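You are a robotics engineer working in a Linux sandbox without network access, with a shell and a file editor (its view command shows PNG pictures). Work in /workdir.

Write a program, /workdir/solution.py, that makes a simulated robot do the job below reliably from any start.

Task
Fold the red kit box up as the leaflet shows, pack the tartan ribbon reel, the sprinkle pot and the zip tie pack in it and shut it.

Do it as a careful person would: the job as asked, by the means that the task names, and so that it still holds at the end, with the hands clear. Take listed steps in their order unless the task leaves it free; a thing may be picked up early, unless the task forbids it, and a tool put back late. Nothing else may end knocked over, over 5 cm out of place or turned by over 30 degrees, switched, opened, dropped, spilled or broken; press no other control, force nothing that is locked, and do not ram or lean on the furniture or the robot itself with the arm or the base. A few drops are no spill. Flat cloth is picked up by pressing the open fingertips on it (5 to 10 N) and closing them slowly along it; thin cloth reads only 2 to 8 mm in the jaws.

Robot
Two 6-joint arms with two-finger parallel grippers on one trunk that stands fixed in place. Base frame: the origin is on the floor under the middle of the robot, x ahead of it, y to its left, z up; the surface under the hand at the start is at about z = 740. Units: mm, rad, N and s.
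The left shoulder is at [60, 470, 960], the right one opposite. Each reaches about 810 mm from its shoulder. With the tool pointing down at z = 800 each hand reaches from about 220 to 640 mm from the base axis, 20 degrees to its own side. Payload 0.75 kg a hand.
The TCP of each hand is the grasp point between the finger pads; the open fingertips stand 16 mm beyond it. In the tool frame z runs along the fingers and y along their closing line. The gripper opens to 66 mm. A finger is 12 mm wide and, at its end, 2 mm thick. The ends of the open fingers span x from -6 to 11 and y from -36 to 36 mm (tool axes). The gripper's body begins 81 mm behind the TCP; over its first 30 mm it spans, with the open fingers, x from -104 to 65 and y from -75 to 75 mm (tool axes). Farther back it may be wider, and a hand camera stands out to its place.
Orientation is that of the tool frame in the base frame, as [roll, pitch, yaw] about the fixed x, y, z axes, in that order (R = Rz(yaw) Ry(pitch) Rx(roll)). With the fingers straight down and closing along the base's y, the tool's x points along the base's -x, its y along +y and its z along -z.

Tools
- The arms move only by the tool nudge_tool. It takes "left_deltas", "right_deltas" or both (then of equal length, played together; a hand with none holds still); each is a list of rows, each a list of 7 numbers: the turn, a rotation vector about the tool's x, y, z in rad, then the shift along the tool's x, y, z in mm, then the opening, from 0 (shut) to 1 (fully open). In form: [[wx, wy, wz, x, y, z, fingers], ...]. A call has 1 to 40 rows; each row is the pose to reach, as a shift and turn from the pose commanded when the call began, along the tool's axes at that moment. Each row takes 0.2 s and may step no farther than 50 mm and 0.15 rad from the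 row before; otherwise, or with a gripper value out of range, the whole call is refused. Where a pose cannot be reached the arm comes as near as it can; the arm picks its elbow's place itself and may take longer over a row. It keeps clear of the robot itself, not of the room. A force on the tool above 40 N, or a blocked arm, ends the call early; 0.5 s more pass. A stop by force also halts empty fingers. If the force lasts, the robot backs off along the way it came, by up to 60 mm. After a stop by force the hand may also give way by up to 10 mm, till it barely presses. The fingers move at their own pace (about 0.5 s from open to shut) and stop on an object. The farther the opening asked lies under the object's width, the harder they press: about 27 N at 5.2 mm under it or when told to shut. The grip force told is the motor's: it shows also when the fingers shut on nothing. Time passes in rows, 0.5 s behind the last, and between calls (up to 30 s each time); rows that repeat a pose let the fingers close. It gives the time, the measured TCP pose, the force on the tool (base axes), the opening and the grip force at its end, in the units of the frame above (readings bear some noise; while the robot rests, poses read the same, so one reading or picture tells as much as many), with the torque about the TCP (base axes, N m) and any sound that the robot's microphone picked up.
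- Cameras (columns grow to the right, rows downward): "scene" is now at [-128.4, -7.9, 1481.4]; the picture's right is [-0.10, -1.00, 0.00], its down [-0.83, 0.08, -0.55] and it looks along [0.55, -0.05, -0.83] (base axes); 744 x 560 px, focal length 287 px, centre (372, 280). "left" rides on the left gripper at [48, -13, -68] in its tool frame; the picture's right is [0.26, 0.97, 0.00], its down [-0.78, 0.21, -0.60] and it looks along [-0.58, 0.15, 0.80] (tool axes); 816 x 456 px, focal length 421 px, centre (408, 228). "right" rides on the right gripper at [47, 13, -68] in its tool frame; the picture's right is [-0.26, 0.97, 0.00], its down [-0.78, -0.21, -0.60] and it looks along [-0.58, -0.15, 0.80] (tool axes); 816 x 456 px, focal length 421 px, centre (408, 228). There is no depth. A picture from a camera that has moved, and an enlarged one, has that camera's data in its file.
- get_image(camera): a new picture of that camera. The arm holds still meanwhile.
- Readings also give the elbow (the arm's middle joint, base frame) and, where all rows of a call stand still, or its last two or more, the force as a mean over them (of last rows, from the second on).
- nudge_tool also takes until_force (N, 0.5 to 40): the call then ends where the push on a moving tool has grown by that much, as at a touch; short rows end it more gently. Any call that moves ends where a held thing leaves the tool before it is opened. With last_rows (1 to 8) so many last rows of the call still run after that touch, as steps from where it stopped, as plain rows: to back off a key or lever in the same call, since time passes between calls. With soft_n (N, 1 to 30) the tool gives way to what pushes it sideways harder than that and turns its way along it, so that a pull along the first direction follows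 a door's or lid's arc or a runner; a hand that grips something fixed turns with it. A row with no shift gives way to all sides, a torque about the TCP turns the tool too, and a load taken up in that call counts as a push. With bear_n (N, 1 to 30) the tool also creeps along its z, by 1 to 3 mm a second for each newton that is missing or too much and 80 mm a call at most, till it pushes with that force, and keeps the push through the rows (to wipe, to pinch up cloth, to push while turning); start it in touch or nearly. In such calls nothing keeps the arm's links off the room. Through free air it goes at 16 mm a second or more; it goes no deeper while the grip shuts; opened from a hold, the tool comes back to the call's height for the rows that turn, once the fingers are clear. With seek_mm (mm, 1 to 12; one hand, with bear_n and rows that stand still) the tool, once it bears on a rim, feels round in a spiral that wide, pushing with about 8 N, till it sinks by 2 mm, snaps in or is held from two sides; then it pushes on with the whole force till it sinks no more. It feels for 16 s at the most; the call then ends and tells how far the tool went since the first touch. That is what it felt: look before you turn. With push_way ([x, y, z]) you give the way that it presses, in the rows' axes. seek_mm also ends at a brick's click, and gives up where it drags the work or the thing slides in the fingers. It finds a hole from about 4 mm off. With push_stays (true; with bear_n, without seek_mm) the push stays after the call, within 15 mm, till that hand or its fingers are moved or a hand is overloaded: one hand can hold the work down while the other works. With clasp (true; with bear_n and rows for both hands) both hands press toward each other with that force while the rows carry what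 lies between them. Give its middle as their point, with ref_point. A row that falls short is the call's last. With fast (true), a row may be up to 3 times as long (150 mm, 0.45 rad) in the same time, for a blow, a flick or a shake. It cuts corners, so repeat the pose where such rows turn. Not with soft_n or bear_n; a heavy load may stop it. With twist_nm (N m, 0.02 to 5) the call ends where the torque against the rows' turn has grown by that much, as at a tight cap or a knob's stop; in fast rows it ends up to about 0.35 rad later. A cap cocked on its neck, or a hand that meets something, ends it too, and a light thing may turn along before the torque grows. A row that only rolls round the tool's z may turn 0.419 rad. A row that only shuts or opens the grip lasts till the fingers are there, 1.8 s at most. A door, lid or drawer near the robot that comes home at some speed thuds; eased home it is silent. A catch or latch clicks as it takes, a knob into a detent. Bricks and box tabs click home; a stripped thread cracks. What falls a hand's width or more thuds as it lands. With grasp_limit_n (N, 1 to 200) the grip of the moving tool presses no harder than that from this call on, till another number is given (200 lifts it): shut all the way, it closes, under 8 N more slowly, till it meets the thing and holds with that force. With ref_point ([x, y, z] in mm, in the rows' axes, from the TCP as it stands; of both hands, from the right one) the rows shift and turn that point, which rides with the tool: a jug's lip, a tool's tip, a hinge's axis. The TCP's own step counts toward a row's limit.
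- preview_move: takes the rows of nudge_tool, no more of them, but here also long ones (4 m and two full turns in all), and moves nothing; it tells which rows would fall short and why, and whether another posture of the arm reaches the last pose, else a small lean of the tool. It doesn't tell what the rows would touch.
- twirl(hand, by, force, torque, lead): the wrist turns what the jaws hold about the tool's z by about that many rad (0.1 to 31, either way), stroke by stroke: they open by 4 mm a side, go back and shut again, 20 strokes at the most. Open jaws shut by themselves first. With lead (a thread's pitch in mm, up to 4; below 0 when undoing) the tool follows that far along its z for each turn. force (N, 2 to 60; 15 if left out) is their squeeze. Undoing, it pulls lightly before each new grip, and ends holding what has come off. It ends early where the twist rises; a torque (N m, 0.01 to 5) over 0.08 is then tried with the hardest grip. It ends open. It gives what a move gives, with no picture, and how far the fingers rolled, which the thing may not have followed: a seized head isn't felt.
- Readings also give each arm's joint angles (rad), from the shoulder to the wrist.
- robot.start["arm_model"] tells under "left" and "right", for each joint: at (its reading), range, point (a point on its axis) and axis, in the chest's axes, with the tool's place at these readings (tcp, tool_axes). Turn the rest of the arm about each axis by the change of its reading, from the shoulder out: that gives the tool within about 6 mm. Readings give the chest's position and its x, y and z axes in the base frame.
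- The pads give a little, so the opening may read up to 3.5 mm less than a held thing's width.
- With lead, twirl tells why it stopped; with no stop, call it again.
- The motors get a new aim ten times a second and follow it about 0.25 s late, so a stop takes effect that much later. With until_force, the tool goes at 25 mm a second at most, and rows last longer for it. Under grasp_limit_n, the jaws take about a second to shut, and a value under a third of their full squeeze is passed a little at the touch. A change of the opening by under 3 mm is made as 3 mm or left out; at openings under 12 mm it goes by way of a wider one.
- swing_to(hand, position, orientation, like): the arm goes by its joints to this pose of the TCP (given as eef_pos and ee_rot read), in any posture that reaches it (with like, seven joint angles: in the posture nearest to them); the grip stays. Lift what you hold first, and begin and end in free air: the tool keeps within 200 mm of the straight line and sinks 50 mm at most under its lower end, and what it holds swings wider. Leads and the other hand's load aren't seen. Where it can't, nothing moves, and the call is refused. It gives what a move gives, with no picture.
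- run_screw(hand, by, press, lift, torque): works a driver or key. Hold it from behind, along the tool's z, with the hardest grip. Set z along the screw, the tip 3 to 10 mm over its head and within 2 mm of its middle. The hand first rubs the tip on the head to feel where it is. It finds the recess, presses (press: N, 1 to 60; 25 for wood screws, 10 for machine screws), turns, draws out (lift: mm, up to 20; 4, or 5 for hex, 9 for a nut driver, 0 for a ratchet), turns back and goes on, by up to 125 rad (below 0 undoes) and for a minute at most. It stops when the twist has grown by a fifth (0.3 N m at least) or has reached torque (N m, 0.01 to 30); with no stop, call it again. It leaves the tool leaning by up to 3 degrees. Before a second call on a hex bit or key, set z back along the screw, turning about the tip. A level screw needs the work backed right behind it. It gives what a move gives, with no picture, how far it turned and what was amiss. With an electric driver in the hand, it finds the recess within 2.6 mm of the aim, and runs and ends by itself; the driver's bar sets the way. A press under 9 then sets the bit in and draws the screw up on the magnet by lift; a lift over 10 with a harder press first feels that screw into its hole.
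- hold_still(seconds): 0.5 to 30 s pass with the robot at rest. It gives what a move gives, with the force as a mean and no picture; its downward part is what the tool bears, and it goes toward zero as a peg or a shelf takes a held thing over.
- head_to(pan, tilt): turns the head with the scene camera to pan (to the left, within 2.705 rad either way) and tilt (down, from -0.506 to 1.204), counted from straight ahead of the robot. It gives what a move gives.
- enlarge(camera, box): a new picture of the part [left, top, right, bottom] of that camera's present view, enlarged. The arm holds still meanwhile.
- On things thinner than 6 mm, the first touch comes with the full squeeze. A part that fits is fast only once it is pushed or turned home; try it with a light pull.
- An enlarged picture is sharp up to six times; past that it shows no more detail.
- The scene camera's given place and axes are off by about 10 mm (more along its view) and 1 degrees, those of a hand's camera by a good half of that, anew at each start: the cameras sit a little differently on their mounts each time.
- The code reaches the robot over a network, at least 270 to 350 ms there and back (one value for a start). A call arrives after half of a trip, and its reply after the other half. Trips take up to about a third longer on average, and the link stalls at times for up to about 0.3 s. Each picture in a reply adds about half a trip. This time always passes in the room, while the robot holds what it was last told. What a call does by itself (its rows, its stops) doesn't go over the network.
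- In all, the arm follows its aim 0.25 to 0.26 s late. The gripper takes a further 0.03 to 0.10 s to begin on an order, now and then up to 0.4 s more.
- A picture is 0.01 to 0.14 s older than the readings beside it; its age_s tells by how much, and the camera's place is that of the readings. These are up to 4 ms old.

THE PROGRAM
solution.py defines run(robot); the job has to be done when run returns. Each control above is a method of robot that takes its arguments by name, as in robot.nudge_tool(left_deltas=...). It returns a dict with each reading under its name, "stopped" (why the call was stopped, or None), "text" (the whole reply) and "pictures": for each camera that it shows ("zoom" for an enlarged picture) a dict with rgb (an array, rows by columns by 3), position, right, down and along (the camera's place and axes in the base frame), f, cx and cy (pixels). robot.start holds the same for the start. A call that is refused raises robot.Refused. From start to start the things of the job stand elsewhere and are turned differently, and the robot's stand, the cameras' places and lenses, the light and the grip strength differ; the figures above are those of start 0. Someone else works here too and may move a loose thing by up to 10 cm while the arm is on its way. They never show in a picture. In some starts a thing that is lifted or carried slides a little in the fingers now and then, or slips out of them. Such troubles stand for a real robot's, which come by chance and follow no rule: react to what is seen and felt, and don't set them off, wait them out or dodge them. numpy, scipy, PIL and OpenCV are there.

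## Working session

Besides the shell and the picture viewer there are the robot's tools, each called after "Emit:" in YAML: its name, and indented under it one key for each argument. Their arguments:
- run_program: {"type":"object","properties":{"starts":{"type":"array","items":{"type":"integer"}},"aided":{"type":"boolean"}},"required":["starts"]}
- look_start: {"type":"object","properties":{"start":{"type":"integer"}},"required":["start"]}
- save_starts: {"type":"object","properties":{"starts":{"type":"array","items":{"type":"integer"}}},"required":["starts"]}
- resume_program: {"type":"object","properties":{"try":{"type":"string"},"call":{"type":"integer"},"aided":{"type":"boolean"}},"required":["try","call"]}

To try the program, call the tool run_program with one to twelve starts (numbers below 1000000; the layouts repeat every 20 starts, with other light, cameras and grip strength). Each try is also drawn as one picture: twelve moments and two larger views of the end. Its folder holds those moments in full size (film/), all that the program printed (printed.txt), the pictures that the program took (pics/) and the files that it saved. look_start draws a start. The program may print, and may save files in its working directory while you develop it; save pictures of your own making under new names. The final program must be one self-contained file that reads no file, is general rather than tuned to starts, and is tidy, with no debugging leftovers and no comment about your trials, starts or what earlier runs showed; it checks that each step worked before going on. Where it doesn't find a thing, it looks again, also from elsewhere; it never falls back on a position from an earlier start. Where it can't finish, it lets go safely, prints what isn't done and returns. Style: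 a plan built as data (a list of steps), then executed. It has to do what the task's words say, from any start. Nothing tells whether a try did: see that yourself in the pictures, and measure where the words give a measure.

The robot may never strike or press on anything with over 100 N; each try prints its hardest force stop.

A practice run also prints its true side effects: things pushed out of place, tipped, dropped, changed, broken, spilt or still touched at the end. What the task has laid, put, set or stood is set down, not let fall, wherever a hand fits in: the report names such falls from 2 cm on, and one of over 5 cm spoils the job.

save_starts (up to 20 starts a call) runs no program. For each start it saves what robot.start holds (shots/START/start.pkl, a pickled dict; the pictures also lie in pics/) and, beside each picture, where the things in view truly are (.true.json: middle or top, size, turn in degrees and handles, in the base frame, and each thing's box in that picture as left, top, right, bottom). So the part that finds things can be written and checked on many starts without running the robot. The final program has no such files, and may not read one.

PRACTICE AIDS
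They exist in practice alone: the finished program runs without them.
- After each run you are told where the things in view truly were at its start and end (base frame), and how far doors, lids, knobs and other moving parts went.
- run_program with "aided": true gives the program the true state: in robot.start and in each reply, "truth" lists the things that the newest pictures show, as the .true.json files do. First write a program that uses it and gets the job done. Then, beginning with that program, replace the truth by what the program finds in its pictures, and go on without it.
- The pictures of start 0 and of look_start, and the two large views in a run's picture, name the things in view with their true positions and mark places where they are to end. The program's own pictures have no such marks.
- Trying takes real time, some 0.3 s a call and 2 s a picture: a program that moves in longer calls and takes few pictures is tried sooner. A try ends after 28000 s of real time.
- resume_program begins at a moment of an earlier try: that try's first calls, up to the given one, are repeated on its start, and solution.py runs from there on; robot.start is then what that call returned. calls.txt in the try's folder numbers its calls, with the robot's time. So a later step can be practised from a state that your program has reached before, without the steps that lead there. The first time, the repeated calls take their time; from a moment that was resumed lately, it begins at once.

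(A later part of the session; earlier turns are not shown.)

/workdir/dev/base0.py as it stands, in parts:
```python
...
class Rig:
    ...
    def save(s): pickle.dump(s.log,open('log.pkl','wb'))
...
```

```bash
cd /workdir && cat $(grep -l "def shut_lid" src/*.py)
```

```text
# ---------------------------------------------------------------------------- the lid

LID = BACK + WINGS
FRONT_SPOTS = list(product((0, 30), (-40, -60), [19]))
LID_HOME = (380, -90)
AJAR = 72


def hinged(name, *angles):
    return place(name, dict(zip(BACK, angles)))


def flap_edge(job, x=0):
    return apply(place('flap', job.angles), (x, 389, 0))


def lift_keys(x, lean, flip):
    """Lifts the flat lid by the flap's edge; the last two keys let it down again."""
    make, hinge = scooper(Y, lean, flip), np.array([x, 152.7, CARD / 2])
    return crack_keys(make, hinge, Y, 236.3, 12) + [
        make(hinge + 236 * arc(Y, 23), -2 * arc(Y, 30), 9), make(hinge + 260 * arc(Y, 18), step=9)]


def lift_lid(job):
    """A lid that is still felt on the finger at the top stays a little off the table."""
    work = [Choice((lean / 4) ** 2 + (x / 60) ** 2, 'right', lift_keys(x, lean, flip), x)
            for x, lean, flip in product((0, -30, 30), (0, 4, -4), (1, -1))]
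    planner = with_holder(job, work, LID, ['left'], FRONT_SPOTS,
                          lambda x, spot: askew(x - spot[0]))
    work, hold = arrange(job, LID_HOME, planner, ease=0.5)
    hold_down(job, hold)
    reach(job, 'right', work.keys)
    stroke(job, 'right', work.keys[1:-2], braced=True)
    borne = job.reading('right', 'grasp_force') > 0.8
    stroke(job, 'right', work.keys[-2:], braced=True)
    job.angles.update(zip(BACK, (0, 2.5 * borne)))


def raise_keys(edge, lean, flip):
    """Gets under the flap's edge and pushes lid and back wall up, and past upright."""
    make = scooper(Y, lean, flip, 35)
    pointing = make(NOTHING).T[:3, 2]

    def at(angle, depth=45, step=11):
        F = hinged('flap', min(angle, 90), max(angle - 90, 0))
        way = pointing if angle < 55 else -F[:3, 1]
        return make(apply(F, (edge[0], 389, 0)) + depth * way, step=step)

    low = np.array([edge[0], edge[1], max(edge[2] - 25, -1)])
    first = np.degrees(np.arcsin(min(1, (edge[2] + 40) / 287)))
    keys = [make(low + (0, 22, 50)), make(low + 22 * Y, -2 * UP, rest=1),
            make(low - 18 * Y, -2 * UP)] + [at(angle) for angle in np.linspace(first, 120, 11)]
    keys += [keys[-1]._replace(rest=15)] + [at(a, step=16) for a in np.linspace(120, 45, 7)[1:]]
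    return keys + [at(45, -25, 16)]


def raise_back(job):
    work = [Choice((lean / 15) ** 2 + (x / 60) ** 2, 'right',
                   raise_keys(flap_edge(job, x), lean, flip), None)
            for x, lean, flip in product((0, -30, 30), (0, 12, -12), (1, -1))]
    work_on_lid(job, work, ease=1.5)


def camera_up(lean, toward):
    R = leaning(lean, toward, 1)
    return R if R[2, 0] > 0 else leaning(lean, toward, -1)


def hold_for_lid(job, work, ease=5):
    """Picks a stroke for the right hand and holds the box down for it with the left.

    An empty box is held on its base, a packed one on the top of its front wall.
    """
    def planner(B):
        helpers = (Room(job, B, FRONT).rank(on_top) if job.packed
                   else holds(job, B, ['left'], FRONT_SPOTS))
        return best_pair(Room(job, B, LID).rank(work), helpers)

    on_top = [Choice(abs(lean - 52) / 10 + abs(toward + 90) / 10, 'left',
                     press_keys(camera_up(lean, toward), (0, -98.5), 40, 15, 54.5), toward)
              for lean, toward in product((40, 46, 52), (-90, -80, -100))]
    best, hold = arrange(job, LID_HOME, planner, ease=ease)
    hold_down(job, hold)
    reach(job, 'right', best.keys)
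    return best, hold


def work_on_lid(job, work, ease=5):
    stroke(job, 'right', hold_for_lid(job, work, ease)[0].keys[1:])


def pinch_keys(at, now, top, dwell):
    """Pinches a panel, bends it to top and lets go where it comes to rest.

    at(angle) gives the tool's pose for each angle of the panel's crease.
    """
    start, end = Key(at(now), 44, step=7), Key(at(0.63 * top - 7), 24, rest=2)
    keys = [drawn_back(start, 50), start, start._replace(gap=0, rest=3)]
    keys += [Key(at(a), 0, step=9) for a in np.linspace(now, top, 11)[1:]]
    keys += [keys[-1]._replace(rest=dwell)]
    keys += [Key(at(a), 0, step=8) for a in np.linspace(top, 0.63 * top - 7, 5)[1:]]
    return keys + [end, drawn_back(end, 50)]


def fold_wing(job, side):
    """Pinches a wing at its end and rolls it in; the gripper pushes the flap back meanwhile."""
    name, s = f'{side} wing', SIGN[side]

    def at(flip, tilt, angle):
        way = (-s * tan(np.interp(angle, (40, 140), (10, tilt))), -1, 0)
        grip = key(frame(way, flip * UP), (s * 125, 310, CARD / 2), tip(), 0)
        return place(name, {**job.angles, name: angle}) @ grip.T

    work_on_lid(job, [
        Choice((38 - tilt) / 3, 'right',
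               pinch_keys(partial(at, flip, tilt), job.angles[name], overbend(job, name), 70), None)
        for flip, tilt in product((1, -1), (38, 32, 26))])
    job.angles['flap'] = -25


def fold_flap(job):
    top = overbend(job, 'flap')

    def at(x, flip, back, angle):
        lid = job.angles['lid'] - np.interp(angle, (20, top), (0, back))
        grip = key(frame(-Y, flip * UP), (x, 366, CARD / 2), tip(), 0)
        return hinged('flap', job.angles['back wall'], lid, angle) @ grip.T

    work_on_lid(job, [
        Choice(back / 15 + abs(x) / 40, 'right',
               pinch_keys(partial(at, x, flip, back), job.angles['flap'], top, 0), None)
        for x, flip, back in product((0, -30, 30), (1, -1), (0, 12, 25, 40, 55))])


def lid_key(R, wall, lid, along, force=0, step=9, off=0):
    """The key for pushing on the lid's outside, this far along from the back wall."""
    F = hinged('lid', wall, lid)
    return key(R, apply(F, (0, 152.7 + along, -3 - off)), tip(), 0, force * F[:3, 2], step)


def lower_keys(job, R):
    """Pushes the lid from behind until it is ajar, and then down; the last four do that.

    A lid that has been shut before folds more readily than its wall, and its wings would
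    land on the back ears; so it is pushed close to the wall.
    """
    at, now = partial(lid_key, R), np.array([job.angles[name] for name in BACK[:2]])
    if now[1] < 25:
        keys = [at(*now, 172, off=30), at(*now, 172, off=10)]
        keys += [at(*both, 172) for both in np.linspace(now, np.maximum(now, (68, 32)), 5)[1:]]
        keys += [at(76, 32, 120, 1), at(86, 32, 65, 2), at(90, 36, 60, 3, 5), at(90, 55, 60, 3, 3)]
    else:
        keys = [at(*now, 25, off=30), at(*now, 25, off=10)]
        keys += [at(*both, 25, 4, 4) for both in np.linspace(now, (90, now[1] + 5), 4)]
    return keys + [at(90, lid, 60, force, step) for lid, force, step in (
        (63, 3, 3), (AJAR, 3, 3), (AJAR, 8, 2), (78, 9, 2), (86, 12, 2))]


def flap_keys(job, R):
    """Comes down in front of the flap, pushes it in over the inner wall and comes off it."""
    def at(angle, offset, push=NOTHING, step=9):
        edge = apply(hinged('flap', 90, AJAR, angle), (0, 389, 0))
        return key(R, edge + offset, tip(), 40, push, step)

    now = job.angles['flap']
    before = [at(now, (0, -22, -8)), at(now, (0, -6, -10))]
    before.insert(0, lifted(before[0], 78 - before[0].T[2, 3], 9))
    push = [at(angle, -8 * UP, 7 * Y, 4) for angle in np.linspace(now + 5, 85, 3)]
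    push.append(key(R, (0, -87, 63), tip(), 40, 6 * Y, 4))
    return before, push, [key(R, (0, *point), tip(), 40) for point in ((-104, 66), (-110, 85))]


def look_ajar(job):
    """The lid's angle while the right hand holds it half shut."""
    unheld, job.angles = job.angles, {**job.angles, 'back wall': 90, 'lid': AJAR}
    try:
        job.look({'lid': (45, 88)})
        return job.angles['lid']
    finally:
        job.angles = unheld


def guide_flap(job, ajar, braced, before, push):
    """Sets the lid just high enough for the flap to pass the front wall, and pushes that in."""
    rise = 0
    for _ in range(3):
        stroke(job, 'right', [ajar._replace(T=shifted(ajar.T, rise * UP), rest=1)])
        lid = look_ajar(job)
        if lid < 57:
            raise Stuck('the lid catches on something')
        if -3 < lid - AJAR < 1.5:
            break
        rise += np.clip(lid - AJAR, -3, 6)
    stroke(job, 'left', before[1:])
    strokes(job, {'left': push, 'right': [braced._replace(T=shifted(braced.T, rise * UP))]})
    box = job.box
    if look_ajar(job) > 82 or count_steps(box, job.box, 13, 0.09) > 1:
        raise Stuck('the flap stays outside')


def shut_lid(job):
    """The right hand brings the lid down while the left guides the flap in behind the front."""
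    pusher, guide = hold_for_lid(job, [
        Choice(abs(lean - 48) / 10 + abs(toward - 90) / 30, 'right',
               lower_keys(job, camera_up(lean, toward)), None)
        for lean, toward in product((40, 48, 55), (90, 70, 50))])
    R, held = camera_up(30, guide.tag), present(job, 'left')
    before, push, out = flap_keys(job, R)
    stroke(job, 'right', pusher.keys[1:-4])
    stroke(job, 'left', [lifted(held, 0), lifted(held, 6), before[0]])
    guide_flap(job, *pusher.keys[-4:-2], before, push)
    stroke(job, 'right', pusher.keys[-2:])
    press = press_keys(R, (0, -78), 40, 20, 54.5)
    stroke(job, 'left', [*out, lifted(press[0], 10), *press[1:]])
    job.angles.update(zip(BACK, (90, 92, 86)))
    let_go(job, 'right', 'left')
    park(job, *SIGN)
    job.wait(3)


def look_at_lid(job):
    """The lid has either stayed down, or sprung back together with its wall."""
    measure(job, {'lid': (55, 98), 'back wall': (78, 95), 'flap': (0, 95)},
            {'lid': (0, 66), 'back wall': (15, 74), 'flap': (0, 95)})
    if job.angles['back wall'] < 74:
        job.look(dict.fromkeys(WINGS, (50, 110)))


def lid_is_shut(job):
    return job.angles['lid'] > 85 and job.angles['back wall'] > 84 and job.angles['flap'] > 45
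```

```bash
cd /workdir && python3 - <<'PY'
from PIL import Image,ImageDraw
ims=[Image.open(f'runs/149_start179/pics/{n}_zoom.png').convert('RGB') for n in (475,478,484,486,489,502)]
W=Image.new('RGB',(1860,940))
for i,(im,n) in enumerate(zip(ims,(475,478,484,486,489,502))):
    im=im.resize((620,470)); ImageDraw.Draw(im).text((5,5),str(n),fill='white'); W.paste(im,(i%3*620,i//3*470))
W.save('/tmp/a.png')
PY
cat src/g_plan.py
```

```text
# ---------------------------------------------------------------------------- planning and moving
# A stroke is a list of keys in the box frame: a tool pose, the opening, the force to push
# with, the mm to go in a row and the rows to rest. A choice is one way to make a stroke.

Key = namedtuple('Key', 'T gap push step rest', defaults=(NOTHING, 6, 0))
Choice = namedtuple('Choice', 'cost hand keys tag spheres', defaults=(None,))
ASIDE = {'left': pose(DOWN, (340, 260, 960)), 'right': pose(DOWN, (340, -380, 960))}
PARKED = {'left': pose(DOWN, (330, 480, 1000)), 'right': pose(DOWN, (330, -560, 1000))}


def key(R, point, touch, *rest, **named):
    """The key that has the tool's point touch at a point of the box frame."""
    return Key(pose(R, np.asarray(point, float) - R @ touch), *rest, **named)


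def lifted(k, height, step=12):
    return k._replace(T=shifted(k.T, height * UP), push=NOTHING, step=step, rest=0)


def drawn_back(k, length, step=12):
    return k._replace(T=shifted(k.T, -length * k.T[:3, 2]), push=NOTHING, step=step, rest=0)


def low_corner(R):
    """The x of the fingertip's edge that is lowest at this orientation."""
    return TIP_X[0] if R[2, 0] > 0.02 else TIP_X[1] if R[2, 0] < -0.02 else tip()[0]


def leaning(lean, toward, flip):
    """The tool leaning back toward a bearing, with the jaws across the lean."""
    way = np.array([cos(toward), sin(toward), 0])
    return frame(-way * tan(lean) - UP, flip * cross(UP, way))


def bearing(B, hand, spot):
    """The direction of the hand's shoulder from a spot, in the box frame."""
    d = apply(inv(B), SHOULDER[hand])[:2] - spot
    return np.degrees(np.arctan2(d[1], d[0]))


def strain(q):
    """How awkward a posture is; infinite where it is of no use."""
    if margin(q) < 0.1 or q[2] < 0.35 or q[4] < 0.25:
        return np.inf
    excess = ((1.2 - q[2]) / 0.35, (0.62 - q[2]) / 0.1, (0.55 - q[4]) / 0.2,
              (0.35 - margin(q)) / 0.2, (abs(q[3]) - 0.8) / 0.6)
    return sum(max(0, e) ** 2 for e in excess)


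class Room:
    """What the hands keep clear of when the box stands at B, but for the things to touch."""

    def __init__(self, job, B, touch=(), least=4):
        self.B, self.least = B, least
        blocks = [b for name, b in {**job.things, **job.items}.items() if name not in touch]
        self.things = len(blocks)
        blocks += [block._replace(pose=B @ block.pose)
                   for name, block in job.packed.items() if name not in touch]
        for name, F in zip(NAMES, places(job.angles)):
            corners = CORNERS[name]
            if name not in touch and apply(F, corners)[:, 2].max() > 6:
                blocks.append(Block(B @ F, corners.min(0), corners.max(0) + CARD * UP))
        self.poses, self.low, self.high = (np.array(column) for column in zip(*blocks))

    def distances(self, points):
        local = (points - self.poses[:, None, :3, 3]) @ self.poses[:, :3, :3]
        return block_distance(local, self.low[:, None], self.high[:, None]).min(1)

    def box_gap(self, angles):
        return self.distances(box_points(self.B, angles))[:self.things].min()

    def hand_gap(self, hand, T, gap):
        points = apply(T, hand_points(hand, gap))
        return min(self.distances(points).min(), points[24:, 2].min() - TABLE)

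    def rate(self, choice):
        """The choice with the cost of its postures added, or None if it cannot be made."""
        postures, cost, gap = [], 0, np.inf
        for k in choice.keys:
            q = ik(choice.hand, self.B @ k.T)
            cost = max(cost, strain(q))
            if cost == np.inf or postures and np.abs(q - postures[-1]).max() > 1.5:
                return None
            postures.append(q)
        some = [*zip(postures, choice.keys)][::-max(1, len(postures) // 8)]
        for k in choice.keys[:2] + [k for _, k in some]:
            gap = min(gap, self.hand_gap(choice.hand, self.B @ k.T, k.gap))
            if gap < self.least:
                return None
        return choice._replace(cost=choice.cost + cost + (max(0, 16 - gap) / 6) ** 2,
                               spheres=[(q, k.gap) for q, k in some])

    def rank(self, choices, count=60):
        best = sorted(filter(None, map(self.rate, choices)), key=lambda c: c.cost)[:count]
        return [c._replace(spheres=np.concatenate([arm_spheres(c.hand, *s) for s in c.spheres]))
                for c in best]


def best_pair(first, second, mismatch=lambda a, b: 0):
    """The cheapest two choices that the two hands can make together: cost and the two."""
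    best = (np.inf, None, None)
    for a, b in product(first, second):
        cost = a.cost + b.cost + mismatch(a.tag, b.tag)
        if a.hand != b.hand and cost < best[0]:
            gap = sphere_gap(a.spheres, b.spheres)
            cost += np.inf if gap < 6 else (max(0, 35 - gap) / 12) ** 2
            best = min(best, (cost, a, b), key=lambda option: option[0])
    return best


def route(job, hand, T, gap):
    """A free way to T, as the poses up and across, and those down."""
    room, other, start = Room(job, job.box), job.arms[OTHER[hand]].spheres(), job.arms[hand].goal()
    random = np.random.default_rng(job.attempt)
    detours = [[], [ASIDE[hand]], [PARKED[hand]]] + [
        [shifted(between(start, T, t), random.uniform((-120, -150, 0), (60, 150, 160)))]
        for t in random.uniform(size=40)]

    def spare(P):
        """How far the hand at P keeps from the things around it and from the other arm."""
        q = ik(hand, P)
        return np.array([room.hand_gap(hand, P, gap),
                         -np.inf if q is None else sphere_gap(arm_spheres(hand, q, gap), other)])

    def usable(P):
        q = ik(hand, P)
        return margin(q) > 0.06 and q[2] > 0.3

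    def leg(E, height, clear):
        """The way from E up to a height: plumb, or else back along the tool's axis."""
        least = np.minimum((clear, 12), spare(E)) - 5
        for way in (UP, -E[:3, 2]):
            poses = line(E, shifted(E, max(0, height - E[2, 3]) / max(way[2], 0.6) * way), 23, 0.1)
            if usable(poses[-1]) and all((spare(P) > least).all() for P in poses):
                return poses
        return None

    for clear in (14 if job.calibrated else 30, 5):
        legs = {height: (leg(start, height, clear), leg(T, height, clear))
                for height in (810, 840, 870, 910, 960, 1020, 1080)}
        for vias, (height, (up, down)) in product(detours, legs.items()):
            vias = [shifted(E, max(0, height - E[2, 3]) * UP) for E in vias]
            if not (up and down and all(map(usable, vias))):
                continue
            postures, across = [ik(hand, E) for E in (up[-1], *vias, down[-1])], []
            for a, b in zip(postures, postures[1:]):
                n = max(np.abs(b - a).max() / 0.11,
                        count_steps(fk(hand, a), fk(hand, b), 38, 0.125))
                across += [fk(hand, q) for q in np.linspace(a, b, int(n) + 2)[1:]]
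            if all((spare(P) > (clear, 8)).all() for P in across[:-1]):
                return up + across, down[-2::-1] + [T]
    raise Stuck(f'there is no free way for the {hand} hand')


def go(job, hand, T, gap, check=None):
    """Takes a hand through free air to T; check is called before it comes down."""
    arm = job.arms[hand]
    if np.abs(arm.solve(T) - arm.q).max() < 0.06 and not arm.adrift:
        return stroke(job, hand, [Key(inv(job.box) @ T, gap, step=8)])
    across, down = route(job, hand, T, max(gap, arm.gap))
    path = [(P, arm.gap if k < 2 else gap, NOTHING) for k, P in enumerate(across + down)]
    arm.trim = np.zeros(6)
    if check or arm.adrift:
        job.play({hand: path[:len(across)]})
        path = path[len(across):]
    if arm.adrift:
        job.swing(hand, arm.goal())
    if check:
        check()
    job.play({hand: path})


def reach(job, hand, keys, check=None):
    go(job, hand, job.box @ keys[0].T, keys[0].gap, check)


def strokes(job, keys, braced=False, **options):
    """Takes each hand through its keys, all in the same time.

    In a braced stroke of one hand, the other, which holds the box down, pushes against it.
    """
    paths = {}
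    for hand in keys:
        arm = job.arms[hand]
        arm.trim, path = np.zeros(6), [(arm.goal(), arm.gap, arm.push)]
        for k in keys[hand]:
            (A, gap, push), T, force = path[-1], job.box @ k.T, job.box[:3, :3] @ k.push
            n = max(count_steps(A, T, k.step, k.step / 90), int(norm(force - push) / 6 + .99))
            path += [(between(A, T, t), gap + (k.gap - gap) * t, push + (force - push) * t)
                     for t in np.minimum(np.arange(1, n + 1 + k.rest) / n, 1)]
        paths[hand] = path[1:]
        if braced:
            holder = job.arms[OTHER[hand]]
            paths[holder.hand] = [
                (holder.goal(), holder.gap, holder.push * UP - 0.6 * push * (X + Y))
                for *_, push in path[1:]]
    n = max(map(len, paths.values()))
    job.play({hand: [path[int(np.ceil((k + 1) * len(path) / n)) - 1] for k in range(n)]
              for hand, path in paths.items()}, **options)


def stroke(job, hand, keys, **options):
    strokes(job, {hand: keys}, **options)


def present(job, hand):
    """The key that a hand is at."""
    arm = job.arms[hand]
    return Key(inv(job.box) @ arm.goal(), arm.gap, job.box[:3, :3].T @ arm.push)


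def shortfall(job, hand):
    """By how much the fingertips have fallen short of their goal, in the box frame."""
    goal, there = apply(job.arms[hand].goal(), tip()), apply(job.where(hand), tip())
    return job.box[:3, :3].T @ (goal - there)


def settle(job, hand, tolerance=2, tries=2):
    """Leans on the joints until the hand is where it is meant to be."""
    arm = job.arms[hand]
    for _ in range(tries):
        if norm(shortfall(job, hand)) < tolerance:
            break
        arm.trim = np.clip(arm.trim + arm.q - job.joints(hand), -.05, .05)
        job.play({hand: [(arm.goal(), arm.gap, arm.push)] * 2})


def let_go(job, *hands):
    """Eases off whichever of the hands is pressing, and lifts it."""
    for hand in hands:
        if norm(job.arms[hand].push) > 0:
            k = present(job, hand)
            stroke(job, hand, [lifted(k, 0), lifted(k, 25)])


def park(job, *hands):
    let_go(job, *hands)
    for hand in sorted(hands, key=lambda h: -job.arms[h].goal()[2, 3]):
        if count_steps(job.arms[hand].goal(), PARKED[hand], 20, 0.2) > 1:
            go(job, hand, PARKED[hand], job.arms[hand].gap)


def back_off(job):
    """Frees both hands after a mishap and brings them to their parking places."""
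    for hand, arm in job.arms.items():
        k = Key(inv(job.box) @ job.where(hand), FULL_GAP, rest=3)
        if job.where(hand)[2, 3] < 980:
            for keys in ([k, drawn_back(k, 45, 9)], [k, lifted(k, 45)], [k]):
                try:
                    stroke(job, hand, keys, grasp_limit_n=200)
                    break
                except Stuck:
                    arm.q = job.joints(hand)
    for hand in SIGN:
        try:
            park(job, hand)
        except Stuck:
            job.arms[hand].q = job.joints(hand)
        job.swing(hand, PARKED[hand])


def measure(job, guesses, *rivals):
    """Looks at creases, and takes the hands out of the view until the first can be seen."""
    idle = [hand for hand in SIGN if not job.arms[hand].push.any()]
    for hands in ((), idle[:1], idle, SIGN):
        park(job, *hands)
        try:
            if shows(job.look(guesses, *rivals), guesses):
                return
        except Stuck:
            pass
    raise Stuck('the box cannot be made out')


# ---------------------------------------------------------------------------- holding and sliding

def press_keys(R, spot, gap, force, level=CARD):
    touch = (low_corner(R), 0, TIP_Z)
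    return [key(R, (*spot, level + 19), touch, gap), key(R, (*spot, level + 1), touch, gap),
            key(R, (*spot, level), touch, gap, -force * UP)]


def holds(job, B, hands, spots):
    """The ways to hold the box down with open fingertips at one of the spots (x, y, force)."""
    room, found, lightest = Room(job, B), [], min(spot[2] for spot in spots)
    for hand, (*spot, force) in product(hands, spots):
        found += room.rank([
            Choice((lean / 45) ** 2 + (force - lightest) / 3, hand,
                   press_keys(leaning(lean, bearing(B, hand, spot) + swing, flip), spot, 60, force),
                   spot)
            for lean, swing, flip in product((12, 24, 34, 44), (-45, -20, 0, 25), (1, -1))], 14)
    return sorted(found, key=lambda choice: choice.cost)


def make_way(job, choice):
    """Takes the other hand off if it stands where this choice needs room."""
    other = OTHER[choice.hand]
    let_go(job, *SIGN)
    if sphere_gap(job.arms[other].spheres(), choice.spheres) < 30:
        go(job, other, ASIDE[other], job.arms[other].gap)


def hold_down(job, hold):
    make_way(job, hold)
    reach(job, hold.hand, hold.keys, job.check_box)
    stroke(job, hold.hand, hold.keys[1:3])
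    job.check_box()


def sliders(job, goal):
    """Where to press to slide the box: with one hand if it needn't turn, or else with both."""
    room, arrived, ranked = Room(job, job.box), Room(job, goal), []
    reaches = {'left': (-30, -65) + (-130, -180) * int(job.angles['front wall'] < 5),
               'right': (30, 65) + (130, 230) * int(job.angles['back wall'] < 5)}
    turning = abs(heading(inv(job.box) @ goal)) > 0.1
    for hand, ys in reaches.items():
        choices = []
        for spot, lean, swing, flip in product(product((-55, 0, 55), ys), (8, 20, 28, 36, 44),
                                               (-45, -20, 0, 30), (1, -1)):
            R = leaning(lean, bearing(job.box, hand, spot) + swing, flip)
            cost = (lean / 30) ** 2 + (-abs(spot[1]) if turning else np.hypot(*spot)) / 150
            choices.append(Choice(cost, hand, press_keys(R, spot, 0, 11), spot))
        ranked.append(room.rank(filter(None, map(arrived.rate, choices)), 40))
    if turning:
        return list(filter(None, best_pair(*ranked)[1:]))
    return sorted(ranked[0] + ranked[1], key=lambda choice: choice.cost)[:1]


def slide(job, goal, choices):
    """Slides the box over the table under the fingertips."""
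    hands, start = [choice.hand for choice in choices], job.box
    make_way(job, choices[0])
    park(job, *(hand for hand in SIGN if hand not in hands))
    for choice in choices:
        reach(job, choice.hand, choice.keys, job.check_box if choice is choices[-1] else None)
    strokes(job, {choice.hand: choice.keys[1:] for choice in choices})
    for _ in range(3):
        if len(hands) == 1:
            goal = pose(job.box[:3, :3], goal[:3, 3])
        way = line(np.eye(4), inv(job.box) @ goal, 25, 0.1)
        grips = {hand: present(job, hand) for hand in hands}
        if not all(Room(job, goal, NAMES, 0).rate(Choice(0, hand, [k], None))
                   for hand, k in grips.items()):
            break
        strokes(job, {hand: [k._replace(T=M @ k.T, step=12) for M in way]
                      for hand, k in grips.items()})
        job.box = goal
        job.look()
        if count_steps(job.box, goal, 4, 0.02) == 1 or count_steps(job.box, start, 4, 0.02) == 1:
            break
    eased = {hand: k._replace(T=shifted(k.T, -shortfall(job, hand) * (1, 1, 0)))
             for hand in hands for k in [present(job, hand)]}
    strokes(job, {hand: [k._replace(push=k.push / 2), lifted(k, 0), lifted(k, 25)]
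                  for hand, k in eased.items()})


def arrange(job, home, planner, later={}, ease=1.5, enough=9):
    """Gives the planner's choices, after sliding the box near home if that serves them.

    later holds crease angles that also need room; ease is what it is worth not to slide.
    With each try the box may come closer to the things around it.
    """
    def remoteness(B):
        turned = heading(B) % 360 - 180
        return (((B[0, 3] - home[0]) / 28) ** 2 + ((B[1, 3] - home[1]) / 70) ** 2
                + (turned / 7) ** 2)

    def clearance(B):
        room = Room(job, B)
        return min(room.box_gap(job.angles), room.box_gap({**job.angles, **later}))

    def better_place(yaws):
        best, effort, goal, tried = plan[0] + remoteness(job.box) - ease, plan[0], None, 0
        grid = product(home[0] + np.arange(-90, 31, 15), home[1] + np.arange(-180, 31, 12), yaws)
        for B in sorted((on_table(*spot) for spot in grid), key=remoteness):
            if effort < enough and remoteness(B) + effort > best or tried > 24 and best < np.inf:
                break
            if remoteness(B) < best and clearance(B) > least + 4:
                there, tried = planner(B)[0], tried + 1
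                cost = there + remoteness(B) + max(0, 14 - clearance(B)) / 3
                if cost < best:
                    best, effort, goal = cost, there, B
        return goal

    least = max(1 - 4 * job.attempt, -10)
    for _ in range(2):
        plan = planner(job.box) if clearance(job.box) > least else (np.inf,)
        now = heading(job.box) % 360
        for yaws in ([now if abs(now - yaw) < 2 else yaw for yaw in range(150, 201, 10)], [now]):
            goal = better_place(yaws)
            choices = goal is not None and sliders(job, goal)
            if choices:
                slide(job, goal, choices)
                plan = planner(job.box)
            if choices or goal is None:
                break
        if plan[0] < np.inf:
            return plan[1:]
    raise Stuck('the hands find no postures for it')


def askew(offset):
    """The cost of pushing along a line that misses the holding hand by this much."""
    return (offset / 20) ** 2 if abs(offset) < 45 else np.inf


def with_holder(job, work, touch, hands, spots, mismatch=lambda a, b: 0, least=4):
    """A planner for a stroke of one hand while the other holds the box down."""
    def planner(B):
        ranked = Room(job, B, touch, least).rank(work(B) if callable(work) else work)
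        helpers = [hand for hand in hands if any(choice.hand != hand for choice in ranked)]
        return best_pair(ranked, holds(job, B, helpers, spots), mismatch)
    return planner
```

View /tmp/a.png

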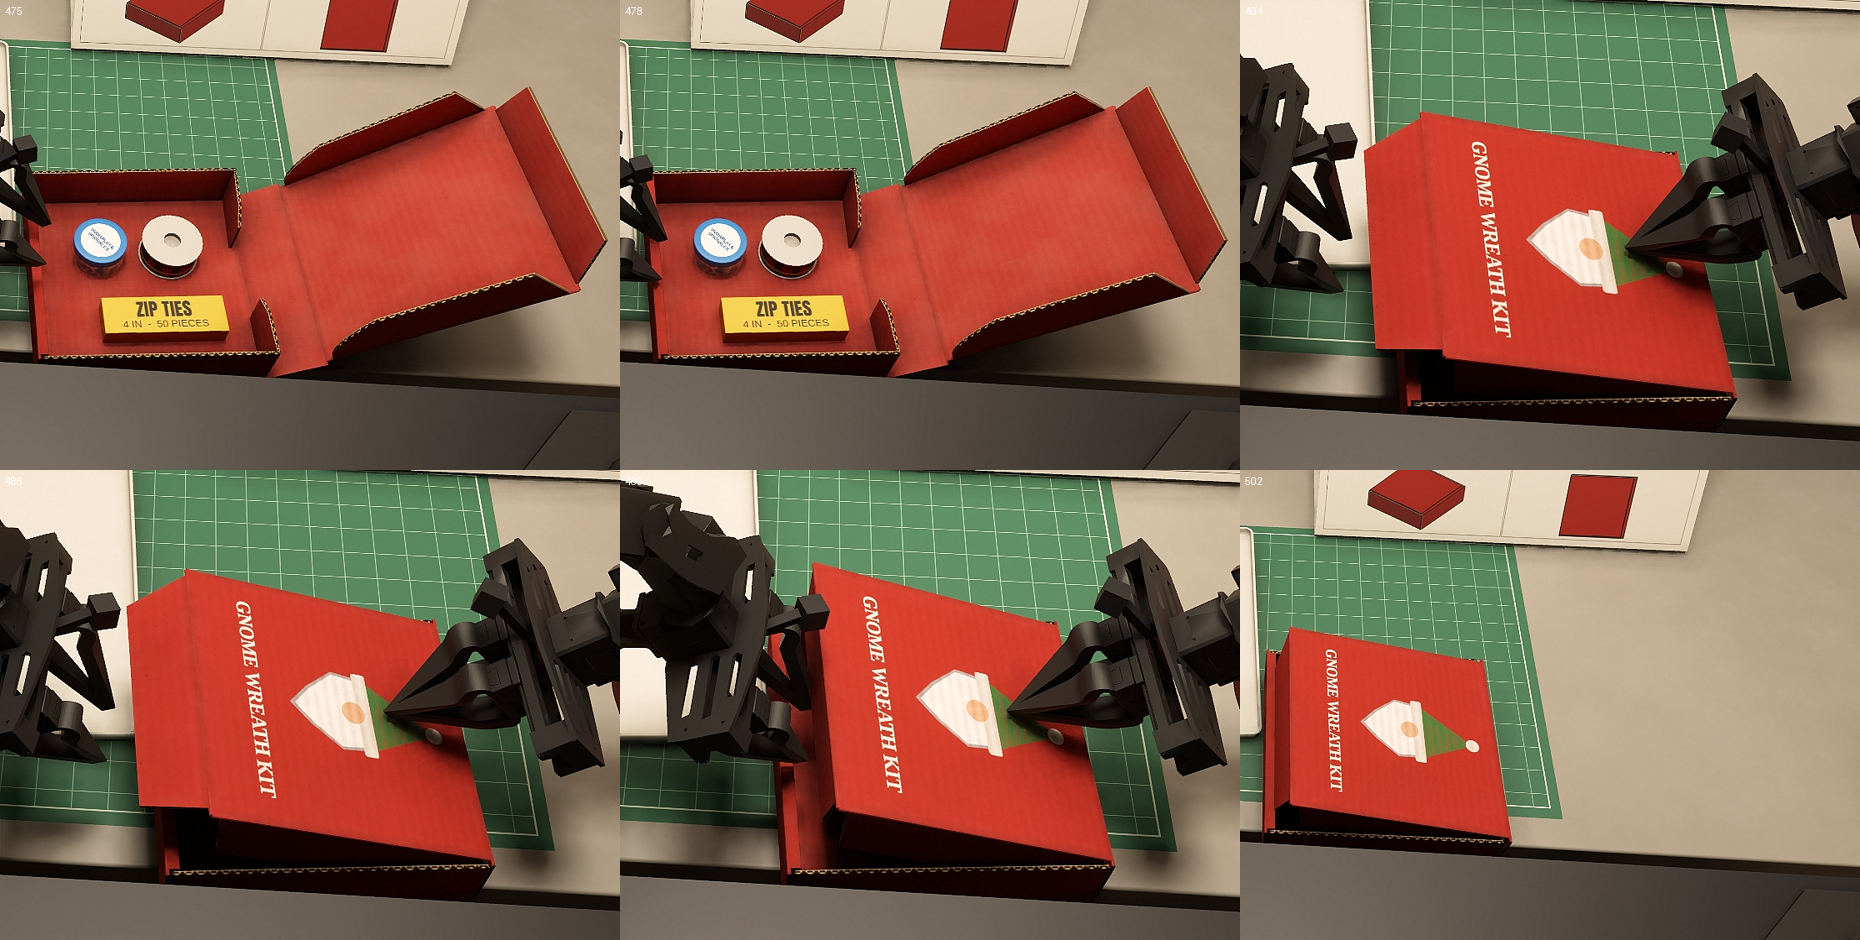

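```bash
cd /workdir && cat dev/harness.py; ls dev | head -100 | tr '\n' ' '; cat dev/front_states | head -5 | cut -c1-300; cat src/f_rig.py
```

```text
# ---- dev harness
import pickle as _pk, base64 as _b64, time as _time, traceback as _tb
np.set_printoptions(suppress=True,linewidth=200,precision=1)
_L=open('log.txt','w'); _D=open('detail.txt','w'); _SH=[]; _N=[0]; _TR={'A':dict(FLAT),'B':None,'raw':None}
def LOG(*a): print(*a,file=_L,flush=True); print(*a,file=_D,flush=True)
def _tname(n): return n[12:].replace('lid flap','flap').replace('lid wing','wing')
def _ab(n): return ''.join(w[0] for w in n.split())
def _short(t): return '(%.0f,%.0f)'%tuple(t[:2,3]) if isinstance(t,np.ndarray) and t.ndim==2 else '('+','.join(_short(v) for v in t)+')' if isinstance(t,(tuple,list,np.ndarray)) else str(t) if isinstance(t,str) or t is None else '%g'%round(float(t),1)
def _xyh(B): return '%.0f %.0f %.1f'%(B[0,3],B[1,3],heading(B)%360)
def _truth(truth,B):
    A=_TR['A']; T={_tname(t['name']):t for t in truth if t['name'].startswith('red kit box')}
    for n,t in T.items():
        if 'now' in t: A[n]=t['now']
    ns=[n for n in T if n in FLAT and 'wing' not in n and 'ear' not in n]
    P=np.array([apply(place(n,A),PANELS[n].hinge) for n in ns]+[[0,0,1.5]]*('' in T)); Q=np.array([T[n]['pivot'] for n in ns]+([T['']['centre']] if '' in T else []))
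    if len(P)>1 and B is not None: _TR['B']=on_table(*least_squares(lambda x:(apply(on_table(*x),P)-Q)[:,:2].ravel(),[*B[:2,3],heading(B)]).x)
    _TR['raw']=truth
_call=Job.call
def _c(self,name,**kw):
    try: r=_call(self,name,**kw)
    except Stuck as e: _N[0]+=1; LOG('   #',_N[0],e,self.reply.get('stopped') or '',[(h[0],apply(inv(self.box)@self.where(h),tip()).round().tolist()) for h in self.arms if self.box is not None]); raise
    _N[0]+=1
    if r.get('truth'): _truth(r['truth'],self.box)
    if 'pictures' in r and r['pictures']:
        p=list(r['pictures'].values())[0]
        _SH.append(dict(n=_N[0],cam=kw.get('camera'),zoom=name=='enlarge',png=cv2.imencode('.png',p['rgb'])[1].tobytes(),pic={k:v for k,v in p.items() if k!='rgb'},truth=r.get('truth'),box=self.box,angles=dict(self.angles),mount=self.scene_mount,
            reply={k:v for k,v in self.reply.items() if k not in('pictures','text','truth')},arms={h:dict(a.__dict__) for h,a in self.arms.items()}))
    elif 't' in r:
        extra=[l for l in r['text'].split('\n') if not l.startswith(('t:','left_','right_','chest','head','stops so')) and 'joints allow' not in l]
        if extra: LOG('   #',_N[0],extra)
        if self.box is not None:
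            Bi=inv(self.box); I=lambda v:' '.join('%.0f'%x for x in v); o='%d %s t%.0f'%(_N[0],name[:4],r['t'])
            for h,a in self.arms.items():
                if h+'_deltas' in kw or a.push.any() or kw.get('hand')==h:
                    o+=' | %s%s at %s short %s push %s F %s gap %.0f grip %.1f'%(h[0],len(kw.get(h+'_deltas',[])),I(apply(Bi@self.where(h),tip())),I(shortfall(self,h)),I(Bi[:3,:3]@a.push),I(Bi[:3,:3]@r[h+'_wrist_force']),r[h+'_opening'],r[h+'_grasp_force'])
            _print(o,file=_D,flush=True)
    return r
Job.call=_c
_look=Job.look
def _lk(self,guesses={},*a,**k):
    t=_time.process_time()
    try: seen=_look(self,guesses,*a,**k)
    except Stuck as e: LOG('  look',_N[0],'FAILED',e); _SH[-1]['guesses']=guesses; raise
    _SH[-1]['guesses']=guesses; B=_TR['B']; A=_TR['A']
    s=' '.join('%s%s%.0f'%(_ab(n),'=' if n in seen else '?',self.angles[n])+('/%.0f'%A[n] if B is not None else '') for n in HINGES if n in guesses or B is not None and abs(A[n]-self.angles[n])>5)
    LOG('  look',_N[0],_xyh(self.box),'' if B is None else 'err %.1f %.1f %.1f'%(*(self.box-B)[:2,3],(heading(self.box)-heading(B)+180)%360-180),s)
    return seen
Job.look=_lk
_arr=arrange
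def arrange(job,*a,**k):
    t=_time.process_time(); r=_arr(job,*a,**k)
    LOG('  plan',_N[0],*['%s %.1f %s'%(c.hand[0],c.cost,_short(c.tag)) for c in r],'cpu %.1f'%(_time.process_time()-t)); return r
_slide=slide
def slide(job,goal,ch): LOG('  slide',_N[0],_xyh(job.box),'->',_xyh(goal),[c.hand[0]+_short(c.tag) for c in ch]); return _slide(job,goal,ch)
def _plain(v):
    if isinstance(v,Block): return ('Block',*v)
    if isinstance(v,dict): return {k:_plain(x) for k,x in v.items()}
    return v
def _fancy(v):
    if isinstance(v,tuple) and len(v)==4 and isinstance(v[0],str): return Block(*v[1:])
    if isinstance(v,dict): return {k:_fancy(x) for k,x in v.items()}
    return v
def _mark(job,text):
    st={k:_plain(v) for k,v in job.__dict__.items() if k not in('robot','reply','scene','arms')}
    st.update(arms={h:dict(a.__dict__) for h,a in job.arms.items()},scene={k:v for k,v in job.scene.__dict__.items() if k in('f','centre','camera','size')},N=_N[0],text=text,TA=dict(_TR['A']),order=_ORDER[0],reply={k:v for k,v in job.reply.items() if k not in('pictures','truth')})
    _pk.dump(st,open('state_%d.pkl'%_N[0],'wb'))
_ORDER=[None]
def _restore(robot):
    sts=[_pk.loads(_b64.b64decode(s)) for s in STATE]
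    r=robot.hold_still(seconds=0.5)
    st=sts[0] if len(sts)==1 else min(sts,key=lambda s:abs(s['reply']['t']-r['t'])/10+norm(np.subtract(s['reply']['left_eef_pos'],r['left_eef_pos']))+norm(np.subtract(s['reply']['right_eef_pos'],r['right_eef_pos'])))
    st['N']+=r is not robot.start; job=Job.__new__(Job); _N[0]=st.pop('N'); text=st.pop('text'); _TR['A']=st.pop('TA'); _ORDER[0]=st.pop('order'); arms=st.pop('arms'); sc=st.pop('scene')
    job.__dict__.update({k:_fancy(v) for k,v in st.items()}); job.robot=robot; job.arms={}; m=re.search(r'stops so far: (\d+)',job.reply['text']+r['text']); job.stops=int(m[1]) if m else 0
    if 't' in robot.start: job.reply=robot.start
    for h,d in arms.items(): job.arms[h]=Arm.__new__(Arm); job.arms[h].__dict__.update({'adrift':False,**d})
    job.scene=View.__new__(View); job.scene.__dict__.update(sc); return job,text
_att=attempt
class _Enough(Exception): pass
def attempt(job,step):
    if STOP and STOP in step.text: _mark(job,step.text); LOG('STOP',_N[0]); raise _Enough()
    LOG(step.text.upper(),'try',job.attempt,'call',_N[0],'t %.0f'%job.reply['t']); _mark(job,step.text)
    return _att(job,step)
_print=print
def print(*a,**k):
    if 'file' not in k: LOG('  !!',_N[0],*a)
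    _print(*a,**k)
def run(robot):
    job=None
    try:
        if STATE: job,text=_restore(robot)
        else: job,text=Job(robot),None
        undone=execute(job,PREPARATION)
        if not undone:
            if _ORDER[0] is None: _ORDER[0]=job.box
            B,job.box=job.box,_ORDER[0]; steps=make_plan(job); job.box=B; names=[s.text for s in steps]
            if 'EXTRA' in globals(): EXTRA(job)
            text={'roll the inner wall down':'tuck the inner wall in','click the tabs home':'tuck the inner wall in'}.get(text,text)
            undone=execute(job,steps[names.index(text) if text in names else 0:])
        if undone: print('NOT DONE',undone[0].text); back_off(job)
    except _Enough: pass
    except Exception: print(_tb.format_exc()[-900:])
    finally:
        LOG('END',_N[0],'t %.0f cpu %.0f'%(job.reply['t'],_time.process_time())); _pk.dump(_SH,open('shots.pkl','wb'))
_spot=spot_shape
def spot_shape(view,shape,*a):
    b,m=_spot(view,shape,*a); n=[k for k,v in ITEMS.items() if v.block is shape.block]
    t=[t for t in _TR['raw'] or [] if n and t['name']==n[0]]
    LOG('  spot',_N[0],n[0][:6] if n else 'thing',_xyh(b.pose),'merit %.2f'%m,'err %.1f %.1f yaw %.0f tilt %s'%(*(b.pose[:2,3]-t[0]['centre'][:2]),(heading(b.pose)-t[0]['yaw']+90)%180-90 if not is_round(n[0]) else 0,t[0].get('tilt')) if t else '')
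    return b,m
_fa=fit_arms
_LASTFIT=[0]
def fit_arms(*a): _LASTFIT[0]=_fa(*a); return _LASTFIT[0]
_cal=calibrate
def _calib(job):
    _cal(job); LOG('  calib %.2f'%_LASTFIT[0],*[(h[0],np.degrees(a.offsets).round(1).tolist(),a.tool[:3,3].round(1).tolist()) for h,a in job.arms.items()],list(job.things))
PREPARATION[0]=PREPARATION[0]._replace(act=_calib)
arr_dbg.py base0.py c1.py c2.py c3.py c4.py c5.py c6.py cal.py cal2.py cal3.py crop.py dbg1.py dry.py dry2.py dryall.sh e1.py e10.py e11.py e12.py e13.py e14.py e15.py e16.py e17.py e18.py e2.py e3.py e4.py e5.py e6.py e7.py e8.py e9.py ends.py expl.py fing.py flat.py fm.py forces.py front_states harness.py keep kin.py lay.py ld.py lg.sh lid.py mem.py mkstate.py model.py mont.py moves.py near.py off.py ortho.npy packed.py plan.py relook.py rig.py sc.py scoops.py sh.py shot.py show.py sides.py st.py state_089_start105_274.pkl state_102_start120_261.pkl state_102_start122_113.pkl state_102_start123_278.pkl sub.py t1.py t10.py t2.py t3.py t4.py t5.py t6.py t7.py t8.py t9.py tilt.py tools.py top.py v1.py v2.py v20.py v3.py v4.py v5.py why.py x_drop.py x_front.py x_items.py x_lowlid.py x_onetry.py x_plat.py x_press.py x_pry.py runs/107_start139/state_196.pkl,runs/129_start152/state_209.pkl,runs/129_start151/state_192.pkl,runs/129_start153/state_209.pkl,runs/129_start155/state_215.pkl,runs/129_start158/state_200.pkl
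# ---------------------------------------------------------------------------- the robot at work

RESET = 'the commanded pose is now the measured one'


class Moved(Stuck):
    """The box is not where the step expected it."""


def read_pose(reply, hand):
    R = Rotation.from_euler('xyz', reply[f'{hand}_ee_rot']).as_matrix()
    return pose(R, reply[f'{hand}_eef_pos'])


class Arm:
    """What an arm is aiming at, and what is known of its errors."""

    def __init__(self, hand, start):
        self.hand, self.command = hand, read_pose(start, hand)
        self.q, self.gap, self.push = ik(hand, self.command), FULL_GAP, NOTHING
        self.way, self.trim, self.offsets = np.zeros((3, 6))
        self.tool, self.adrift = np.eye(4), False
        self.mount = self.told_mount = inv(self.command) @ camera_pose(start['pictures'][hand])

    def goal(self):
        return fk(self.hand, self.q + self.offsets) @ self.tool

    def solve(self, T):
        """The joint readings at which the tool is truly at T."""
        q = ik(self.hand, T @ inv(self.tool))
        if margin(q) < 0.03:
            raise Stuck(f'the {self.hand} hand does not reach')
        return q - self.offsets

    def aim(self, q, push):
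        """The pose to command so that the soft joints come to q while the hand pushes."""
        self.way = np.clip(self.way + (q - self.q) / 0.0015, -1, 1)
        self.q, self.push = q, push
        load = weight_torques(self.hand, q)
        friction = self.way * (BAND + BAND_PER_LOAD * np.abs(load))
        spring = jacobian(self.hand, q)[:3].T @ push / STIFFNESS
        return fk(self.hand, q + self.trim - SAG * load + friction + spring)

    def rebase(self, q):
        """After a stop the robot holds the arm where it is; the command for that is a guess."""
        self.command = fk(self.hand, q - 0.85 * SAG * weight_torques(self.hand, q))
        self.adrift = True

    def spheres(self):
        return arm_spheres(self.hand, self.q + self.offsets, self.gap)


class Job:
    """The robot, and all that is known of the box and the things around it."""

    def __init__(self, robot):
        self.robot, self.reply = robot, robot.start
        self.arms = {hand: Arm(hand, robot.start) for hand in SIGN}
        self.scene, self.scene_mount = View(robot.start['pictures']['scene']), np.eye(4)
        self.box, self.angles = None, dict(FLAT)
        self.calibrated = self.levelled = False
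        self.things, self.items, self.packed = {'platform': PLATFORM}, {}, {}
        self.clicks = self.stops = self.attempt = 0

    def call(self, name, **arguments):
        try:
            reply = getattr(self.robot, name)(**arguments)
        except self.robot.Refused as refusal:
            raise Stuck(f'{name} was refused: {refusal}')
        self.clicks += sum(text.count('click') for text in re.findall('heard.*', reply['text']))
        if 't' in reply:
            self.reply = reply
        stops = max([self.stops, *map(int, re.findall(r'stops so far: (\d+)', reply['text']))])
        if stops > self.stops or RESET in reply['text']:
            for hand, arm in self.arms.items():
                arm.rebase(self.joints(hand))
        if stops > self.stops:
            self.stops = stops
            self.halt(SIGN, 'a hand was blocked')
        return reply

    def halt(self, hands, why):
        for hand in hands:
            self.arms[hand].q, self.arms[hand].push = self.joints(hand), NOTHING
        raise Stuck(why)

    def reading(self, hand, name):
        return self.reply[f'{hand}_{name}']

    def joints(self, hand):
        coarse = np.delete(self.reading(hand, 'joint angles'), 2)
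        fine = ik(hand, read_pose(self.reply, hand), coarse)
        return coarse if fine is None else fine

    def where(self, hand):
        """Where the tool truly is."""
        arm = self.arms[hand]
        return fk(hand, self.joints(hand) + arm.offsets) @ arm.tool

    def wait(self, seconds):
        self.call('hold_still', seconds=float(seconds))

    def swing(self, hand, T):
        """Moves through free air to an absolute pose, from which all later rows count."""
        arm = self.arms[hand]
        command = arm.aim(arm.solve(T), NOTHING)
        self.call('swing_to', hand=hand, position=command[:3, 3].tolist(),
                  orientation=Rotation.from_matrix(command[:3, :3]).as_euler('xyz').tolist(),
                  like=np.insert(arm.q, 2, 0).tolist())
        arm.command, arm.adrift = command, False

    def play(self, paths, carrying=False, **options):
        """Takes hands along equally long paths of (true pose, opening, push)."""
        rows = []
        for points in zip(*paths.values()):
            moves = [(self.arms[h], self.arms[h].q, self.arms[h].solve(T), gap, push)
                     for h, (T, gap, push) in zip(paths, points)]
            parts = int(max(np.abs(new - old).max() for _, old, new, *_ in moves) / 0.125) + 1
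            for t in np.arange(1, parts + 1) / parts:
                rows.append({arm.hand: (arm.aim(old + (new - old) * t, push), gap)
                             for arm, old, new, gap, push in moves})
            for arm, *_, gap, _ in moves:
                arm.gap = gap
        holding = {hand: (arm.command, arm.gap) for hand, arm in self.arms.items()
                   if hand not in paths and arm.push.any()}
        for _ in range(6):
            rows = self.send(rows, options)
            if rows is None:
                return
            if carrying or 'left the tool' not in self.reply['text']:
                break
            if holding:
                self.send([holding] * 2, {})
        self.halt(paths, f'a move ended early ({self.reply["stopped"] or "out of reach"})')

    def send(self, rows, options):
        """Sends rows of commanded poses in calls of allowed size; gives those left after a stop."""
        while rows:
            last, sent = {hand: self.arms[hand].command for hand in rows[0]}, []
            deltas = {f'{hand}_deltas': [] for hand in last}
            while rows and len(sent) < 40:
                n = max(count_steps(last[h], T, 48, 0.145) for h, (T, _) in rows[0].items())
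                sent.append(rows.pop(0) if n == 1 else {h: (between(last[h], T, 1 / n), gap)
                                                        for h, (T, gap) in rows[0].items()})
                for hand, (T, gap) in sent[-1].items():
                    D, last[hand] = inv(self.arms[hand].command) @ T, T
                    row = np.r_[rotvec(D[:3, :3]), D[:3, 3], np.clip(gap / FULL_GAP, 0, 1)]
                    deltas[f'{hand}_deltas'].append(row.tolist())
            reply = self.call('nudge_tool', **deltas, **options)
            if RESET not in reply['text']:
                for hand in last:
                    self.arms[hand].command = last[hand]
            if reply['stopped'] or 'out of reach' in reply['text']:
                row = re.search(r'in row (\d+)', reply['text'])
                return sent[int(row.group(1)) - 1 if row else 0:] + rows
        return None

    def picture(self, camera):
        return self.call('get_image', camera=camera)['pictures'][camera]

    def overview(self):
        self.scene = View(self.picture('scene'))
        self.scene.camera = self.scene.camera @ self.scene_mount
        return self.scene

    def zoom(self, points, border):
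        """An enlarged view from the scene camera that takes in the points."""
        pixels, size = self.scene.project(self.scene.camera, points), self.scene.size
        low, high = pixels.min(0) - border, pixels.max(0) + border
        half = np.clip(((high - low) / size).max(), 1 / 6, 1) * size / 2
        middle = np.clip((low + high) / 2, half, size - half)
        box = np.round(np.r_[middle - half, middle + half]).astype(int).tolist()
        view = View(self.call('enlarge', camera='scene', box=box)['pictures']['zoom'])
        view.camera = view.camera @ self.scene_mount
        return view

    def hand_view(self, hand):
        view = View(self.picture(hand), FINGER_BLACK)
        view.camera = self.where(hand) @ self.arms[hand].mount
        return view

    def look(self, guesses={}, *rivals):
        """Finds the box and the guessed creases anew; gives the creases that could be seen.

        Rivals are other guesses at the same creases; whichever fits best counts.
        """
        def fitted(B, border):
            view = self.zoom(np.concatenate([box_points(B, state) for state in states]), border)
            fits = [follow(view, inv(B) @ view.camera, self.angles, option) for option in options]
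            return max(fits, key=lambda fit: fit.score), view

        options = (guesses, *rivals)
        states = [{**self.angles, **{name: span[k] for name, span in option.items()}}
                  for option in options for k in (0, 1)] + [self.angles]
        fit, view = fitted(self.box, 8)
        if fit.share < 0.7:
            yaws = heading(self.box) + np.arange(-48, 49, 4)
            spots = search(self.overview(), self.angles, self.box[:2, 3], yaws)[:2]
            fit, view = max((fit, view), *(fitted(B, 12) for B in spots),
                            key=lambda pair: pair[0].share)
            if fit.share < 0.55:
                raise Stuck('the box is not to be seen')
        B = view.camera @ inv(fit.camera)
        self.box = on_table(B[0, 3], B[1, 3], heading(B))
        self.angles.update({name: fit.angles[name] for name in guesses if name in fit.seen})
        return fit.seen

    def check_box(self):
        """Follows a small shift of the box; a large one calls for a new plan."""
        before = self.box
        self.look()
        if count_steps(before, self.box, 14, 0.09) > 1:
            raise Moved('the box has moved')
```

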